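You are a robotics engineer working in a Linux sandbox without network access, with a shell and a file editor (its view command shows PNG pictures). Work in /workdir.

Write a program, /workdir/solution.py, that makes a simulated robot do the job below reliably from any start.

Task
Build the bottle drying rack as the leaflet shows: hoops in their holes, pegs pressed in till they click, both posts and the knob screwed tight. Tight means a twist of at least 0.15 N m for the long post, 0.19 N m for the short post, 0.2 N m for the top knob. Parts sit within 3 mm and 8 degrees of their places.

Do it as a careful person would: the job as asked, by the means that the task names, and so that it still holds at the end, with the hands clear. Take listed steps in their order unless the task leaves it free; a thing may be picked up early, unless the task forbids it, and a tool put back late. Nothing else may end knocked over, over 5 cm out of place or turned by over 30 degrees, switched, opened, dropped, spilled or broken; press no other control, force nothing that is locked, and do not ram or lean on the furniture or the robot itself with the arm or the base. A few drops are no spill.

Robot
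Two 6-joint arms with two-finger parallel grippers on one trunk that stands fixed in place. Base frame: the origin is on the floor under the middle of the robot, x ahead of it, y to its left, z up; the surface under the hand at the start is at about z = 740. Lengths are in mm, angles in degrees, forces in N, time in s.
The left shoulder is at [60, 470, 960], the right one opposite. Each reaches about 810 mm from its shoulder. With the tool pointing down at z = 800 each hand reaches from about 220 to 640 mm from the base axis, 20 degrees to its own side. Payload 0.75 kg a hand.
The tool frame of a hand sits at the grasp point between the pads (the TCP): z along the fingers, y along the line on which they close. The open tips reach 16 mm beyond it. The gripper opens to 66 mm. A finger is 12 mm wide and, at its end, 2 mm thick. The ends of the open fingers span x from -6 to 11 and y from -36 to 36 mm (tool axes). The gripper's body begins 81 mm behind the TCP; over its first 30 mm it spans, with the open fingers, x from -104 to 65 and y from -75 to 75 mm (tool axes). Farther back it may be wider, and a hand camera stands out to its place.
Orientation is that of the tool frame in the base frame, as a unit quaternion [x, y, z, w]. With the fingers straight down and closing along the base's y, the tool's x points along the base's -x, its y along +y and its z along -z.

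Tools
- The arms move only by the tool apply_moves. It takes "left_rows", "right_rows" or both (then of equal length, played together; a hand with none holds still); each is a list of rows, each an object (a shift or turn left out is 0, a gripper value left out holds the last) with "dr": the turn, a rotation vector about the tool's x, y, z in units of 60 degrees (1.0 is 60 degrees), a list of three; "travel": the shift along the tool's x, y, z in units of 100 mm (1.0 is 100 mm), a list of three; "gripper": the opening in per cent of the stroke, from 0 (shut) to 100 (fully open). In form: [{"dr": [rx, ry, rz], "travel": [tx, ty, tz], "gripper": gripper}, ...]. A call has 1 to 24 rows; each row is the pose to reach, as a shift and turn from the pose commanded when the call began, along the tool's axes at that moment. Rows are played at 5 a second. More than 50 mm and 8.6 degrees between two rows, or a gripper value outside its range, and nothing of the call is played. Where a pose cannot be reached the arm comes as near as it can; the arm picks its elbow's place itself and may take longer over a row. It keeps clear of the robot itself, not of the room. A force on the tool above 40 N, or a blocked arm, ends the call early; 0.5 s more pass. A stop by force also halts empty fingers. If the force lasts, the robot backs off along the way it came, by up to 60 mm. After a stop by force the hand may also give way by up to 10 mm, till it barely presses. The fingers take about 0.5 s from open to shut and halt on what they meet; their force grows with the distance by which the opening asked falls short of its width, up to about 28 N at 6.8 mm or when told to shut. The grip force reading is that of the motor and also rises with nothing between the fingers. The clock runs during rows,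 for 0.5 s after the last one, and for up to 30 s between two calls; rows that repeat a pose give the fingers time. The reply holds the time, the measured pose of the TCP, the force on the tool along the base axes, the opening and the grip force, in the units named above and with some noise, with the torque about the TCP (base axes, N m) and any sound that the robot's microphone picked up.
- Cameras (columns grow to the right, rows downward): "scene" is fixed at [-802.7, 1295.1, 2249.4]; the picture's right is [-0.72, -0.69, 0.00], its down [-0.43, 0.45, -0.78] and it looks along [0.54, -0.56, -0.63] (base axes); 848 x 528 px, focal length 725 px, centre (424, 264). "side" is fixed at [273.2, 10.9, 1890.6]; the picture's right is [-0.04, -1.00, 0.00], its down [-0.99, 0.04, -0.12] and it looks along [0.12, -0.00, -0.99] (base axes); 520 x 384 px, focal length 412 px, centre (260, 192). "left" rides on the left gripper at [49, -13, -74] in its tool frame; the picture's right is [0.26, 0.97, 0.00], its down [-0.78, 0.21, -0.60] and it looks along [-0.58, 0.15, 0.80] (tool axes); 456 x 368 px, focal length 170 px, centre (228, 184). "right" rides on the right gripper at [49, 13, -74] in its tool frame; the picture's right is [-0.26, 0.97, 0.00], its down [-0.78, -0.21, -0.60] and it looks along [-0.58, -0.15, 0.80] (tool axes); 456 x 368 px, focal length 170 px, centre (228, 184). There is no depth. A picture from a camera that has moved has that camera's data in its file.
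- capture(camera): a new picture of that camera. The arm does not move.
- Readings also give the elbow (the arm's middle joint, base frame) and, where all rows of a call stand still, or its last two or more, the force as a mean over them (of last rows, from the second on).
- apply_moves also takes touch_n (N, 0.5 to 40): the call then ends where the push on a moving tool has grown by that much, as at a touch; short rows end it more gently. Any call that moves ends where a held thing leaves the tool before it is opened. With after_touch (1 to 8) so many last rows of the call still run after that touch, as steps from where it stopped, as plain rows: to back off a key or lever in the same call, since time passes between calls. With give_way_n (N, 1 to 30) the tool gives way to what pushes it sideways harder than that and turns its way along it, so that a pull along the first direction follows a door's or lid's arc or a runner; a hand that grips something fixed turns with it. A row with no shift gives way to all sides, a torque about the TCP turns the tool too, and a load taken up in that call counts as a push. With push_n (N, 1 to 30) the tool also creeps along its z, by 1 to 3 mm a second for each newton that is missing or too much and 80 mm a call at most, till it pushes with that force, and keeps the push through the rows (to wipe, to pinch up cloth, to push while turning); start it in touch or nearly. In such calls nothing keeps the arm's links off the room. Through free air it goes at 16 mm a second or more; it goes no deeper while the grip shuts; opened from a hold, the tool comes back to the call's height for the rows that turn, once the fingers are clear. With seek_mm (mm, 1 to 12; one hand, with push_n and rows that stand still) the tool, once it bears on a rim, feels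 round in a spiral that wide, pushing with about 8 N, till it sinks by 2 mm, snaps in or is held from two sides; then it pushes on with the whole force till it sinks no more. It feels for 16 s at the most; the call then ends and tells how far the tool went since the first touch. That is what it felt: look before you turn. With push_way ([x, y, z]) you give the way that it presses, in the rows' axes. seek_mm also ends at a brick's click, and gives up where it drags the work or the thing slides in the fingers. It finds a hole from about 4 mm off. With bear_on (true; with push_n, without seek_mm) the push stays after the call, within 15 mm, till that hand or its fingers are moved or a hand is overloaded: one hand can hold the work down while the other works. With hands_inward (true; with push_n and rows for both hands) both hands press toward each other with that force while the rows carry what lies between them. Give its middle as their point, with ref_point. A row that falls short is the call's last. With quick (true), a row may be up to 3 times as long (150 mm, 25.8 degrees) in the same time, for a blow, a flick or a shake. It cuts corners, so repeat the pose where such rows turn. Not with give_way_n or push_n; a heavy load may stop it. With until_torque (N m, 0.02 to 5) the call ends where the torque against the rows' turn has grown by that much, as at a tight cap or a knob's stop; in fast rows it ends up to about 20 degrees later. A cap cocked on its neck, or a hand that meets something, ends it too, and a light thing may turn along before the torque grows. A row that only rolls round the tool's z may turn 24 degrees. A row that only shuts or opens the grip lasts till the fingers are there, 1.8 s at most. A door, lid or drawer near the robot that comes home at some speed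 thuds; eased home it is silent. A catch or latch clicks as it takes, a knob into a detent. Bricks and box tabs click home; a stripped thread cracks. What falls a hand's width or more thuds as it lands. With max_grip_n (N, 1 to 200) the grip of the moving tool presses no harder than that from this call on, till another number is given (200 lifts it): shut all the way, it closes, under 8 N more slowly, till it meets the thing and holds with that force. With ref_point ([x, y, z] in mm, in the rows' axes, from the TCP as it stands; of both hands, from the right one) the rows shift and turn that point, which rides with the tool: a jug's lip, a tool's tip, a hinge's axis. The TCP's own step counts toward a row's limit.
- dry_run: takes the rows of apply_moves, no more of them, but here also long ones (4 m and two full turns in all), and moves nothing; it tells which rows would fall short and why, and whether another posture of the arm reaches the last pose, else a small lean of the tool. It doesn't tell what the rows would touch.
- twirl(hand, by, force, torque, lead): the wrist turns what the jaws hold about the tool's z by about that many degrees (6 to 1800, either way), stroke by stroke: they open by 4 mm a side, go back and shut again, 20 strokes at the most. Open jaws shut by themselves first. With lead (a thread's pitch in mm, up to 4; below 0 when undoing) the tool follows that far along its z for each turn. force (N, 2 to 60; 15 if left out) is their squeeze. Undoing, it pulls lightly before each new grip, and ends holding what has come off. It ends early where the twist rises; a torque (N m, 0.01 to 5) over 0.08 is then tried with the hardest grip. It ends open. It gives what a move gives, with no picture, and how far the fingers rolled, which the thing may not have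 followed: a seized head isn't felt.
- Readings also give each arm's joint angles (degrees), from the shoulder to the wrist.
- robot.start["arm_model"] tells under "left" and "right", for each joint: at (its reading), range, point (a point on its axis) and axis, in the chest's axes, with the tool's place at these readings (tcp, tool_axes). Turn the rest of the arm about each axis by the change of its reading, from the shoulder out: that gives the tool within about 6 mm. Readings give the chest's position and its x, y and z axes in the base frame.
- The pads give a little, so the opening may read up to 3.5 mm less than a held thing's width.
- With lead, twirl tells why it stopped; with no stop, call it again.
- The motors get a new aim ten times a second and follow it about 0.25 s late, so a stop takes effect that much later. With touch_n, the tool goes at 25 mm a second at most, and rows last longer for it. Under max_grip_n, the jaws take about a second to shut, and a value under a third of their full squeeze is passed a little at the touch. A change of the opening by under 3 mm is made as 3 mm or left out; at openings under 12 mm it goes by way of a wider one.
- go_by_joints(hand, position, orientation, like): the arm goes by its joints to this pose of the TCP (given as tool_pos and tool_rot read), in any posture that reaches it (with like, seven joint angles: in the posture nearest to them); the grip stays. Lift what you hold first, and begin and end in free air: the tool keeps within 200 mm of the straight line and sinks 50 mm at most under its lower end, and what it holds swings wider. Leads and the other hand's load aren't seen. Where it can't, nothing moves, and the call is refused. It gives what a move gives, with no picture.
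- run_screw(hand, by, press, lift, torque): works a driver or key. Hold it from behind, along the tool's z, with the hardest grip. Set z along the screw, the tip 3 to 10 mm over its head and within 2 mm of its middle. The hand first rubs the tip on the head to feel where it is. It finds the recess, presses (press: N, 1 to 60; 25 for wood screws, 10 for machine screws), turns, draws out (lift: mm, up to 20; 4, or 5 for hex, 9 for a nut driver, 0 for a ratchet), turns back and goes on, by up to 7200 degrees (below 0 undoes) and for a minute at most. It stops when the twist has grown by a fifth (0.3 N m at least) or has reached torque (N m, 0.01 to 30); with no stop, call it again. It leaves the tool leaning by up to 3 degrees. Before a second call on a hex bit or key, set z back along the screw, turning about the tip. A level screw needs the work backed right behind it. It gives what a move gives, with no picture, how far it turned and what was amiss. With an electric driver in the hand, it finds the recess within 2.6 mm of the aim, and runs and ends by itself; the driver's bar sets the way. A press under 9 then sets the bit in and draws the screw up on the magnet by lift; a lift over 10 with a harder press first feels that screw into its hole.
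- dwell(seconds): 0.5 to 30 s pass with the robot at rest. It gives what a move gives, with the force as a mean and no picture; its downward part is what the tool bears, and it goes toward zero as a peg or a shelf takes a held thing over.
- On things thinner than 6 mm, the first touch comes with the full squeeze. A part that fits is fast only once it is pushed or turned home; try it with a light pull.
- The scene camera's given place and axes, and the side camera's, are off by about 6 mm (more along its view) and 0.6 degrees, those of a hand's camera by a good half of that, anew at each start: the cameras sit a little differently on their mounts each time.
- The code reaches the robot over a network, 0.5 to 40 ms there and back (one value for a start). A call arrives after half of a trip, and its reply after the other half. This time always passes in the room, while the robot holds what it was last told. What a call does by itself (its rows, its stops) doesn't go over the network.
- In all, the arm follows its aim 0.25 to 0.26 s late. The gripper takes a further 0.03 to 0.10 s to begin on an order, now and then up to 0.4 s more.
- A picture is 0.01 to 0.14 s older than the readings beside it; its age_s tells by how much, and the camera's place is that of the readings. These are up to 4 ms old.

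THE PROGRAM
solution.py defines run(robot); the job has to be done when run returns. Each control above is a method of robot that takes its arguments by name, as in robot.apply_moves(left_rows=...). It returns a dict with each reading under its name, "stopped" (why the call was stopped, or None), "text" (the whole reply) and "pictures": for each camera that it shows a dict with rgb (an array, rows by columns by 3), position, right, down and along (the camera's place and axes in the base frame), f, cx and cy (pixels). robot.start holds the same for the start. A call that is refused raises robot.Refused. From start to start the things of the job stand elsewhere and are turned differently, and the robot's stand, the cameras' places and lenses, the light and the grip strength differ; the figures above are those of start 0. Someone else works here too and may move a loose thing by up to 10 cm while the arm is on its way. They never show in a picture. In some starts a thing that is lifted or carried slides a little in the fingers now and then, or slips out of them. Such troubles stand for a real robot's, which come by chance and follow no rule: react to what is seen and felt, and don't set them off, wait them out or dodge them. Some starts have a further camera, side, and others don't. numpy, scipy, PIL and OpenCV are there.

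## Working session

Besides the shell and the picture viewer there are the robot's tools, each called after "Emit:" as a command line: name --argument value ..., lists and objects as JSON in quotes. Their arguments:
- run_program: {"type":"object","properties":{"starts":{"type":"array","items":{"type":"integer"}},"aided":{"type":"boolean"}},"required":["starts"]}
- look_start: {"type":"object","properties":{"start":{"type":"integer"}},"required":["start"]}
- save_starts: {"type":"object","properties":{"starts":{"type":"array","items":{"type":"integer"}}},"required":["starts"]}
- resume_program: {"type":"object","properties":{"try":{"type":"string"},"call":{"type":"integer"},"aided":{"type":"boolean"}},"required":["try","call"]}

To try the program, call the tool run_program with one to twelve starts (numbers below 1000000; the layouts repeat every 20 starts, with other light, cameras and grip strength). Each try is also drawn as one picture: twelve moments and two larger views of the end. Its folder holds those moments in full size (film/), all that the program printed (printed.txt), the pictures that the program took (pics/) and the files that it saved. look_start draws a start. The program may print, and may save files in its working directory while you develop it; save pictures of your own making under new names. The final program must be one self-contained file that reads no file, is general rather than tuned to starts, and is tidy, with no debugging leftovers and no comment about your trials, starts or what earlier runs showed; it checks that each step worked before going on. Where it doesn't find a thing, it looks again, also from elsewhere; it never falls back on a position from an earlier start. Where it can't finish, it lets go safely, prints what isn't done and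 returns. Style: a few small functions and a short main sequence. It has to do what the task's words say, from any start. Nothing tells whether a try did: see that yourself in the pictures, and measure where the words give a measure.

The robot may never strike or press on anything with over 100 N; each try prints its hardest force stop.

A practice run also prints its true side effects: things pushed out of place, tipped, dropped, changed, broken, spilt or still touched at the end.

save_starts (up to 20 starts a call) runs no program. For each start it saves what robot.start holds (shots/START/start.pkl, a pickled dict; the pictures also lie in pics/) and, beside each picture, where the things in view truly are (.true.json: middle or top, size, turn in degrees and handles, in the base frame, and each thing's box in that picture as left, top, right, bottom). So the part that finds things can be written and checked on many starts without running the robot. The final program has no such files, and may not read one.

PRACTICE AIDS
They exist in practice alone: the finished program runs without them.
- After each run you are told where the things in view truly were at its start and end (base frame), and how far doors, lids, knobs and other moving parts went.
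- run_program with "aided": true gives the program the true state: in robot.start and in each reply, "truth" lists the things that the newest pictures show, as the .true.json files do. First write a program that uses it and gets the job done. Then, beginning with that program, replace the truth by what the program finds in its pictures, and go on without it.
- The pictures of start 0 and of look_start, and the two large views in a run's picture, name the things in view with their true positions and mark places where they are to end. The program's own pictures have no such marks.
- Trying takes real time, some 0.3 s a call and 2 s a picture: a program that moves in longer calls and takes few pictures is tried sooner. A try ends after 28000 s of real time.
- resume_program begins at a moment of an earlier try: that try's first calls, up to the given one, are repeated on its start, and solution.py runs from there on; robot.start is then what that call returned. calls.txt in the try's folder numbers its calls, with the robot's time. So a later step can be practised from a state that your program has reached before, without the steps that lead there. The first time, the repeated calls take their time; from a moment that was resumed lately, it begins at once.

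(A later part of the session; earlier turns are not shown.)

Emit:
run_program --starts '[320,321,322,325,327,328,332,334]' --aided true

```text
start 320: the program ran to its end; ended at 1628 s after 920 calls; force stops 0; side effects: none; picture: runs/035_start320/film.png
truly, at the start (base frame, mm): rack base middle [428.0, 7.0, 755.0], turned -84.0 degrees; lid hoop middle [379.0, 458.0, 783.0], turned -109.0 degrees; lid hoop middle [356.0, 392.0, 783.0], turned -109.0 degrees; lid hoop middle [334.0, 326.0, 783.0], turned -109.0 degrees; yellow crown middle [385.0, -275.0, 761.0], turned -90.0 degrees; blue crown middle [417.0, -370.0, 761.0], turned 78.0 degrees; long green peg middle [535.0, 405.0, 817.0], turned -109.0 degrees; long green peg middle [512.0, 339.0, 817.0], turned -109.0 degrees; long green peg middle [490.0, 272.0, 817.0], turned -109.0 degrees; short orange peg middle [469.0, 428.0, 789.0], turned -109.0 degrees; short orange peg middle [446.0, 361.0, 789.0], turned -109.0 degrees; short orange peg middle [423.0, 295.0, 789.0], turned -109.0 degrees; long post middle [525.0, -245.0, 804.0], turned -90.0 degrees; short post middle [363.0, -500.0, 753.0], turned 149.0 degrees; top knob middle [465.0, -241.0, 761.0], turned 119.0 degrees; peg insert middle [423.0, 369.0, 749.0], turned -109.0 degrees
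truly, at the end (base frame, mm): rack base middle [405.0, 17.0, 755.0], turned -120.0 degrees; lid hoop middle [295.0, -81.0, 795.0], turned -120.0 degrees; lid hoop middle [202.0, -76.0, 51.0], turned -100.0 degrees; yellow crown middle [388.0, -94.0, 868.0], turned -29.0 degrees; blue crown middle [388.0, -94.0, 937.0], turned 152.0 degrees; long green peg middle [456.0, 5.0, 829.0], turned 71.0 degrees; long green peg middle [521.0, 118.0, 829.0], turned -138.0 degrees; long green peg middle [488.0, 61.0, 829.0], turned -123.0 degrees; short orange peg middle [373.0, 52.0, 802.0], turned -164.0 degrees; short orange peg middle [438.0, 165.0, 801.0], turned -130.0 degrees; short orange peg middle [406.0, 109.0, 801.0], turned -131.0 degrees; long post middle [388.0, -94.0, 817.0], turned 110.0 degrees; short post middle [388.0, -94.0, 906.0], turned 7.0 degrees; top knob middle [388.0, -94.0, 951.0], turned -68.0 degrees; peg insert middle [420.0, 369.0, 749.0], turned -109.0 degrees; tree insert middle [440.0, -319.0, 744.0], turned -90.0 degrees
set_hoop: dropped
set_hoop: no hoop is to be seen
set_hoop: no hoop is to be seen
set_hoop: no hoop is to be seen
set_hoop: no hoop is to be seen
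set_hoop: no hoop is to be seen
set_hoop: no hoop is to be seen
press_peg: dropped
screw_on: dropped
set_crown: dropped

start 321: the program ran to its end; ended at 1433 s after 792 calls; force stops 0; side effects: none; picture: runs/035_start321/film.png
truly, at the start (base frame, mm): rack base middle [565.0, 74.0, 755.0], turned -99.0 degrees; lid hoop middle [409.0, 486.0, 783.0], turned -85.0 degrees; lid hoop middle [415.0, 416.0, 783.0], turned -85.0 degrees; lid hoop middle [421.0, 347.0, 783.0], turned -85.0 degrees; yellow crown middle [467.0, -219.0, 761.0], turned 97.0 degrees; blue crown middle [455.0, -335.0, 761.0], turned -90.0 degrees; long green peg middle [574.0, 500.0, 817.0], turned -85.0 degrees; long green peg middle [579.0, 430.0, 817.0], turned -85.0 degrees; long green peg middle [585.0, 361.0, 817.0], turned -85.0 degrees; short orange peg middle [504.0, 494.0, 789.0], turned -85.0 degrees; short orange peg middle [510.0, 424.0, 789.0], turned -85.0 degrees; short orange peg middle [516.0, 355.0, 789.0], turned -85.0 degrees; long post middle [575.0, -195.0, 804.0], turned -90.0 degrees; short post middle [461.0, -446.0, 753.0], turned 126.0 degrees; top knob middle [536.0, -416.0, 756.0], turned -44.0 degrees; peg insert middle [485.0, 422.0, 749.0], turned -85.0 degrees
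truly, at the end (base frame, mm): rack base middle [373.0, 36.0, 755.0], turned -92.0 degrees; lid hoop middle [324.0, -22.0, 795.0], turned -92.0 degrees; lid hoop middle [322.0, -62.0, 795.0], turned -92.0 degrees; lid hoop middle [320.0, -102.0, 795.0], turned -92.0 degrees; yellow crown middle [467.0, -160.0, 766.0], turned -77.0 degrees; blue crown middle [455.0, -335.0, 761.0], turned -90.0 degrees; long green peg middle [428.0, 179.0, 829.0], turned -159.0 degrees; long green peg middle [426.0, 114.0, 829.0], turned -145.0 degrees; long green peg middle [423.0, 49.0, 829.0], turned -120.0 degrees; short orange peg middle [333.0, 183.0, 801.0], turned -143.0 degrees; short orange peg middle [328.0, 53.0, 802.0], turned -121.0 degrees; short orange peg middle [330.0, 118.0, 802.0], turned 164.0 degrees; long post middle [408.0, -70.0, 817.0], turned -49.0 degrees; short post middle [461.0, -446.0, 753.0], turned 126.0 degrees; top knob middle [536.0, -416.0, 756.0], turned -44.0 degrees; peg insert middle [476.0, 423.0, 749.0], turned -85.0 degrees
set_hoop: dropped
press_peg: dropped
set_crown: dropped
set_crown: no yellow crown is to be seen
set_crown: no yellow crown is to be seen
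set_crown: no yellow crown is to be seen
set_crown: no yellow crown is to be seen
set_crown: no yellow crown is to be seen
Not done: set_crown failed 6 times. Not in place: [yellow crown, blue crown, top knob, short post]

start 322: the program ran to its end; ended at 2232 s after 1179 calls; force stops 0; side effects: none; picture: runs/035_start322/film.png
truly, at the start (base frame, mm): rack base middle [426.0, -90.0, 755.0], turned -84.0 degrees; lid hoop middle [327.0, 353.0, 783.0], turned -91.0 degrees; lid hoop middle [326.0, 283.0, 783.0], turned -91.0 degrees; lid hoop middle [325.0, 213.0, 783.0], turned -91.0 degrees; yellow crown middle [372.0, -383.0, 761.0], turned 104.0 degrees; blue crown middle [388.0, -481.0, 761.0], turned 177.0 degrees; long green peg middle [492.0, 352.0, 817.0], turned -91.0 degrees; long green peg middle [491.0, 282.0, 817.0], turned -91.0 degrees; long green peg middle [490.0, 212.0, 817.0], turned -91.0 degrees; short orange peg middle [422.0, 352.0, 789.0], turned -91.0 degrees; short orange peg middle [421.0, 282.0, 789.0], turned -91.0 degrees; short orange peg middle [420.0, 212.0, 789.0], turned -91.0 degrees; long post middle [475.0, -345.0, 804.0], turned -90.0 degrees; short post middle [274.0, -130.0, 753.0], turned 99.0 degrees; top knob middle [417.0, -574.0, 756.0], turned 22.0 degrees; peg insert middle [396.0, 283.0, 749.0], turned -91.0 degrees
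truly, at the end (base frame, mm): rack base middle [368.0, -37.0, 755.0], turned -130.0 degrees; lid hoop middle [294.0, -53.0, 795.0], turned -130.0 degrees; lid hoop middle [268.0, -84.0, 795.0], turned -130.0 degrees; lid hoop middle [242.0, -114.0, 795.0], turned -130.0 degrees; yellow crown middle [332.0, -143.0, 868.0], turned 141.0 degrees; blue crown middle [331.0, -143.0, 937.0], turned 52.0 degrees; long green peg middle [499.0, 43.0, 829.0], turned -115.0 degrees; long green peg middle [458.0, -7.0, 829.0], turned -120.0 degrees; long green peg middle [416.0, -57.0, 829.0], turned -131.0 degrees; short orange peg middle [385.0, 53.0, 801.0], turned -98.0 degrees; short orange peg middle [426.0, 103.0, 802.0], turned 35.0 degrees; short orange peg middle [343.0, 4.0, 801.0], turned -111.0 degrees; long post middle [332.0, -143.0, 817.0], turned 16.0 degrees; short post middle [332.0, -143.0, 906.0], turned 47.0 degrees; top knob middle [332.0, -143.0, 951.0], turned -107.0 degrees; tree insert middle [390.0, -420.0, 744.0], turned -90.0 degrees
set_hoop: the short post is not where it was seen
set_hoop: dropped
set_hoop: the left arm stopped in row 7 (left hand): the held thing left the tool; the commanded pose is now the measured one
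set_hoop: dropped
press_peg: dropped
press_peg: the orange peg is not where it was seen
press_peg: the orange peg is not where it was seen
press_peg: the left arm stopped in row 14 (left hand): the held thing left the tool; the commanded pose is now the measured one
press_peg: no orange peg is to be seen
press_peg: no orange peg is to be had
set_crown: dropped

start 325: the program ran to its end; ended at 1787 s after 988 calls; force stops 0; side effects: none; picture: runs/035_start325/film.png
truly, at the start (base frame, mm): rack base middle [464.0, -21.0, 755.0], turned -179.0 degrees; lid hoop middle [367.0, 347.0, 783.0], turned -103.0 degrees; lid hoop middle [352.0, 279.0, 783.0], turned -103.0 degrees; lid hoop middle [336.0, 211.0, 783.0], turned -103.0 degrees; yellow crown middle [404.0, -351.0, 761.0], turned -16.0 degrees; blue crown middle [449.0, -476.0, 761.0], turned 140.0 degrees; long green peg middle [528.0, 310.0, 817.0], turned -103.0 degrees; long green peg middle [513.0, 242.0, 817.0], turned -103.0 degrees; long green peg middle [497.0, 174.0, 817.0], turned -103.0 degrees; short orange peg middle [460.0, 326.0, 789.0], turned -103.0 degrees; short orange peg middle [444.0, 257.0, 789.0], turned -103.0 degrees; short orange peg middle [429.0, 189.0, 789.0], turned -103.0 degrees; long post middle [525.0, -345.0, 804.0], turned -90.0 degrees; short post middle [456.0, -615.0, 753.0], turned 123.0 degrees; top knob middle [610.0, -242.0, 756.0], turned -56.0 degrees; peg insert middle [420.0, 263.0, 749.0], turned -103.0 degrees
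truly, at the end (base frame, mm): rack base middle [394.0, -54.0, 755.0], turned -106.0 degrees; lid hoop middle [365.0, 223.0, 750.0], turned -133.0 degrees; lid hoop middle [322.0, -135.0, 795.0], turned -106.0 degrees; lid hoop middle [333.0, -99.0, 795.0], turned -106.0 degrees; yellow crown middle [403.0, -166.0, 868.0], turned -13.0 degrees; blue crown middle [403.0, -166.0, 937.0], turned -105.0 degrees; long green peg middle [482.0, 72.0, 829.0], turned -151.0 degrees; long green peg middle [464.0, 9.0, 829.0], turned -121.0 degrees; long green peg middle [446.0, -53.0, 829.0], turned -134.0 degrees; short orange peg middle [391.0, 98.0, 802.0], turned -135.0 degrees; short orange peg middle [355.0, -27.0, 802.0], turned -150.0 degrees; short orange peg middle [373.0, 35.0, 801.0], turned 8.0 degrees; long post middle [404.0, -166.0, 817.0], turned -6.0 degrees; short post middle [404.0, -166.0, 906.0], turned -63.0 degrees; top knob middle [404.0, -166.0, 951.0], turned -159.0 degrees; tree insert middle [460.0, -420.0, 744.0], turned -90.0 degrees
set_hoop: dropped
set_hoop: dropped
set_hoop: no hoop is to be had
set_hoop: no hoop is to be had
set_hoop: no hoop is to be had
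set_hoop: no hoop is to be had
set_crown: dropped
screw_on: dropped
screw_on: the right arm stopped in row 12 (right hand): the held thing left the tool; the commanded pose is now the measured one

start 327: the program ran to its end; ended at 1847 s after 1003 calls; force stops 0; side effects: none; picture: runs/035_start327/film.png
truly, at the start (base frame, mm): rack base middle [494.0, -69.0, 755.0], turned -87.0 degrees; lid hoop middle [339.0, 354.0, 783.0], turned -83.0 degrees; lid hoop middle [348.0, 284.0, 783.0], turned -83.0 degrees; lid hoop middle [356.0, 215.0, 783.0], turned -83.0 degrees; yellow crown middle [385.0, -375.0, 761.0], turned -90.0 degrees; blue crown middle [405.0, -485.0, 761.0], turned -90.0 degrees; long green peg middle [503.0, 374.0, 817.0], turned -83.0 degrees; long green peg middle [512.0, 304.0, 817.0], turned -83.0 degrees; long green peg middle [520.0, 235.0, 817.0], turned -83.0 degrees; short orange peg middle [434.0, 365.0, 789.0], turned -83.0 degrees; short orange peg middle [442.0, 296.0, 789.0], turned -83.0 degrees; short orange peg middle [451.0, 226.0, 789.0], turned -83.0 degrees; long post middle [525.0, -345.0, 804.0], turned -90.0 degrees; short post middle [317.0, -163.0, 753.0], turned -160.0 degrees; top knob middle [336.0, -565.0, 756.0], turned 84.0 degrees; peg insert middle [417.0, 293.0, 749.0], turned -83.0 degrees
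truly, at the end (base frame, mm): rack base middle [378.0, -49.0, 755.0], turned -105.0 degrees; lid hoop middle [307.0, -133.0, 795.0], turned 75.0 degrees; lid hoop middle [296.0, -172.0, 795.0], turned 75.0 degrees; lid hoop middle [188.0, -119.0, 51.0], turned -31.0 degrees; yellow crown middle [390.0, -161.0, 868.0], turned 76.0 degrees; blue crown middle [389.0, -161.0, 937.0], turned -16.0 degrees; long green peg middle [464.0, 78.0, 829.0], turned -63.0 degrees; long green peg middle [448.0, 15.0, 829.0], turned -119.0 degrees; long green peg middle [430.0, -48.0, 829.0], turned -140.0 degrees; short orange peg middle [372.0, 103.0, 802.0], turned -114.0 degrees; short orange peg middle [356.0, 40.0, 802.0], turned -120.0 degrees; short orange peg middle [339.0, -23.0, 801.0], turned -119.0 degrees; long post middle [389.0, -161.0, 817.0], turned 7.0 degrees; short post middle [389.0, -161.0, 906.0], turned 145.0 degrees; top knob middle [389.0, -161.0, 951.0], turned -26.0 degrees; tree insert middle [445.0, -416.0, 744.0], turned -89.0 degrees
set_hoop: dropped
set_hoop: dropped
set_hoop: no hoop is to be seen
set_hoop: no hoop is to be seen
set_hoop: no hoop is to be seen
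set_hoop: no hoop is to be seen
set_hoop: no hoop is to be seen
set_hoop: no hoop is to be seen
press_peg: dropped
set_crown: dropped
screw_on: the right arm stopped in row 12 (right hand): the held thing left the tool; the commanded pose is now the measured one

start 328: the program ran to its end; ended at 1832 s after 1051 calls; force stops 0; side effects: dr hoop0 on the floor; picture: runs/035_start328/film.png
truly, at the start (base frame, mm): rack base middle [508.0, -130.0, 755.0], turned -89.0 degrees; lid hoop middle [401.0, 290.0, 783.0], turned -95.0 degrees; lid hoop middle [395.0, 220.0, 783.0], turned -95.0 degrees; lid hoop middle [388.0, 150.0, 783.0], turned -95.0 degrees; yellow crown middle [435.0, -425.0, 761.0], turned -90.0 degrees; blue crown middle [455.0, -535.0, 761.0], turned -90.0 degrees; long green peg middle [566.0, 275.0, 817.0], turned -95.0 degrees; long green peg middle [559.0, 205.0, 817.0], turned -95.0 degrees; long green peg middle [553.0, 135.0, 817.0], turned -95.0 degrees; short orange peg middle [496.0, 281.0, 789.0], turned -95.0 degrees; short orange peg middle [489.0, 211.0, 789.0], turned -95.0 degrees; short orange peg middle [483.0, 142.0, 789.0], turned -95.0 degrees; long post middle [575.0, -395.0, 804.0], turned -90.0 degrees; short post middle [711.0, -376.0, 753.0], turned 24.0 degrees; top knob middle [366.0, -256.0, 756.0], turned -148.0 degrees; peg insert middle [465.0, 214.0, 749.0], turned -95.0 degrees
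truly, at the end (base frame, mm): rack base middle [381.0, -94.0, 755.0], turned -93.0 degrees; lid hoop middle [355.0, 189.0, 5.0], turned 100.0 degrees; lid hoop middle [329.0, -190.0, 795.0], turned -93.0 degrees; lid hoop middle [331.0, -151.0, 795.0], turned -93.0 degrees; yellow crown middle [415.0, -201.0, 868.0], turned 87.0 degrees; blue crown middle [415.0, -201.0, 937.0], turned -92.0 degrees; long green peg middle [439.0, 48.0, 829.0], turned -122.0 degrees; long green peg middle [435.0, -16.0, 829.0], turned -136.0 degrees; long green peg middle [432.0, -81.0, 829.0], turned -135.0 degrees; short orange peg middle [345.0, 54.0, 802.0], turned -134.0 degrees; short orange peg middle [341.0, -11.0, 801.0], turned -63.0 degrees; short orange peg middle [337.0, -76.0, 802.0], turned -128.0 degrees; long post middle [415.0, -201.0, 817.0], turned 62.0 degrees; short post middle [415.0, -201.0, 906.0], turned 170.0 degrees; top knob middle [415.0, -201.0, 951.0], turned 0.0 degrees; tree insert middle [497.0, -467.0, 744.0], turned -91.0 degrees
set_hoop: dropped
set_hoop: no hoop is to be seen
set_hoop: no hoop is to be seen
set_hoop: no hoop is to be seen
set_hoop: no hoop is to be seen
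set_hoop: no hoop is to be seen
press_peg: dropped
screw_on: dropped
set_crown: dropped

start 332: the program ran to its end; ended at 1394 s after 795 calls; force stops 0; side effects: none; picture: runs/035_start332/film.png
truly, at the start (base frame, mm): rack base middle [450.0, -40.0, 755.0], turned -86.0 degrees; lid hoop middle [315.0, 402.0, 783.0], turned -95.0 degrees; lid hoop middle [309.0, 332.0, 783.0], turned -95.0 degrees; lid hoop middle [302.0, 262.0, 783.0], turned -95.0 degrees; yellow crown middle [335.0, -325.0, 761.0], turned -90.0 degrees; blue crown middle [355.0, -435.0, 761.0], turned -90.0 degrees; long green peg middle [479.0, 386.0, 817.0], turned -95.0 degrees; long green peg middle [473.0, 317.0, 817.0], turned -95.0 degrees; long green peg middle [467.0, 247.0, 817.0], turned -95.0 degrees; short orange peg middle [410.0, 393.0, 789.0], turned -95.0 degrees; short orange peg middle [403.0, 323.0, 789.0], turned -95.0 degrees; short orange peg middle [397.0, 253.0, 789.0], turned -95.0 degrees; long post middle [475.0, -295.0, 804.0], turned -90.0 degrees; short post middle [292.0, -27.0, 753.0], turned -145.0 degrees; top knob middle [351.0, -525.0, 756.0], turned 52.0 degrees; peg insert middle [378.0, 325.0, 749.0], turned -95.0 degrees
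truly, at the end (base frame, mm): rack base middle [321.0, 8.0, 755.0], turned -110.0 degrees; lid hoop middle [257.0, -32.0, 795.0], turned 69.0 degrees; lid hoop middle [243.0, -70.0, 795.0], turned -110.0 degrees; lid hoop middle [230.0, -107.0, 795.0], turned -110.0 degrees; yellow crown middle [322.0, -104.0, 868.0], turned -109.0 degrees; blue crown middle [323.0, -104.0, 937.0], turned -26.0 degrees; long green peg middle [418.0, 127.0, 829.0], turned -17.0 degrees; long green peg middle [396.0, 66.0, 829.0], turned -112.0 degrees; long green peg middle [374.0, 5.0, 829.0], turned -116.0 degrees; short orange peg middle [329.0, 160.0, 802.0], turned -125.0 degrees; short orange peg middle [307.0, 99.0, 801.0], turned -136.0 degrees; short orange peg middle [284.0, 38.0, 801.0], turned -133.0 degrees; long post middle [323.0, -104.0, 817.0], turned 178.0 degrees; short post middle [323.0, -104.0, 906.0], turned 138.0 degrees; top knob middle [323.0, -104.0, 951.0], turned -12.0 degrees; tree insert middle [391.0, -363.0, 744.0], turned -90.0 degrees
set_hoop: dropped
press_peg: dropped
set_crown: dropped
screw_on: dropped

start 334: the program ran to its end; ended at 1848 s after 1038 calls; force stops 0; side effects: none; picture: runs/035_start334/film.png
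truly, at the start (base frame, mm): rack base middle [506.0, 23.0, 755.0], turned -94.0 degrees; lid hoop middle [404.0, 458.0, 783.0], turned -92.0 degrees; lid hoop middle [402.0, 388.0, 783.0], turned -92.0 degrees; lid hoop middle [401.0, 318.0, 783.0], turned -92.0 degrees; yellow crown middle [464.0, -257.0, 761.0], turned 176.0 degrees; blue crown middle [491.0, -377.0, 761.0], turned -164.0 degrees; long green peg middle [569.0, 454.0, 817.0], turned -92.0 degrees; long green peg middle [567.0, 384.0, 817.0], turned -92.0 degrees; long green peg middle [566.0, 314.0, 817.0], turned -92.0 degrees; short orange peg middle [499.0, 456.0, 789.0], turned -92.0 degrees; short orange peg middle [497.0, 386.0, 789.0], turned -92.0 degrees; short orange peg middle [496.0, 316.0, 789.0], turned -92.0 degrees; long post middle [575.0, -245.0, 804.0], turned -90.0 degrees; short post middle [708.0, -183.0, 753.0], turned 27.0 degrees; top knob middle [533.0, -495.0, 756.0], turned -102.0 degrees; peg insert middle [472.0, 386.0, 749.0], turned -92.0 degrees
truly, at the end (base frame, mm): rack base middle [387.0, -14.0, 755.0], turned -97.0 degrees; lid hoop middle [328.0, -107.0, 795.0], turned -97.0 degrees; lid hoop middle [324.0, -147.0, 795.0], turned -97.0 degrees; lid hoop middle [132.0, 123.0, 51.0], turned -57.0 degrees; yellow crown middle [414.0, -123.0, 868.0], turned -96.0 degrees; blue crown middle [414.0, -122.0, 937.0], turned -96.0 degrees; long green peg middle [453.0, 124.0, 829.0], turned -117.0 degrees; long green peg middle [446.0, 60.0, 829.0], turned -137.0 degrees; long green peg middle [438.0, -5.0, 829.0], turned -155.0 degrees; short orange peg middle [359.0, 136.0, 802.0], turned -151.0 degrees; short orange peg middle [351.0, 71.0, 802.0],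 turned -129.0 degrees; short orange peg middle [344.0, 6.0, 802.0], turned -130.0 degrees; long post middle [414.0, -123.0, 817.0], turned -8.0 degrees; short post middle [414.0, -123.0, 906.0], turned 115.0 degrees; top knob middle [414.0, -123.0, 951.0], turned 138.0 degrees; peg insert middle [469.0, 388.0, 749.0], turned -92.0 degrees
set_hoop: dropped
set_hoop: no hoop is to be seen
set_hoop: no hoop is to be seen
set_hoop: no hoop is to be seen
set_hoop: no hoop is to be seen
set_hoop: no hoop is to be seen
set_hoop: no hoop is to be seen
press_peg: dropped
set_crown: the yellow crown is not where it was seen
set_crown: dropped
screw_on: dropped
```

```bash
cd /workdir; ls; ls runs | tail -30; wc -l src/*
```

```text
dev
pics
runs
shots
solution.py
src
start0
view
032_start301
032_start302
032_start303
032_start304
032_start305
032_start306
032_start307
032_start308
032_start309
033_start301
033_start307
033_start309
034_start310
034_start311
034_start312
034_start313
034_start314
034_start315
034_start316
034_start317
034_start318
034_start319
035_start320
035_start321
035_start322
035_start325
035_start327
035_start328
035_start332
035_start334
   93 src/10_geometry.py
  154 src/20_shapes.py
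  231 src/30_vision.py
   69 src/35_search.py
  168 src/40_arm.py
   88 src/45_calibration.py
  175 src/50_world.py
  317 src/60_handling.py
  101 src/62_survey.py
  194 src/65_base.py
  274 src/70_steps.py
   81 src/80_main.py
 1945 total
```

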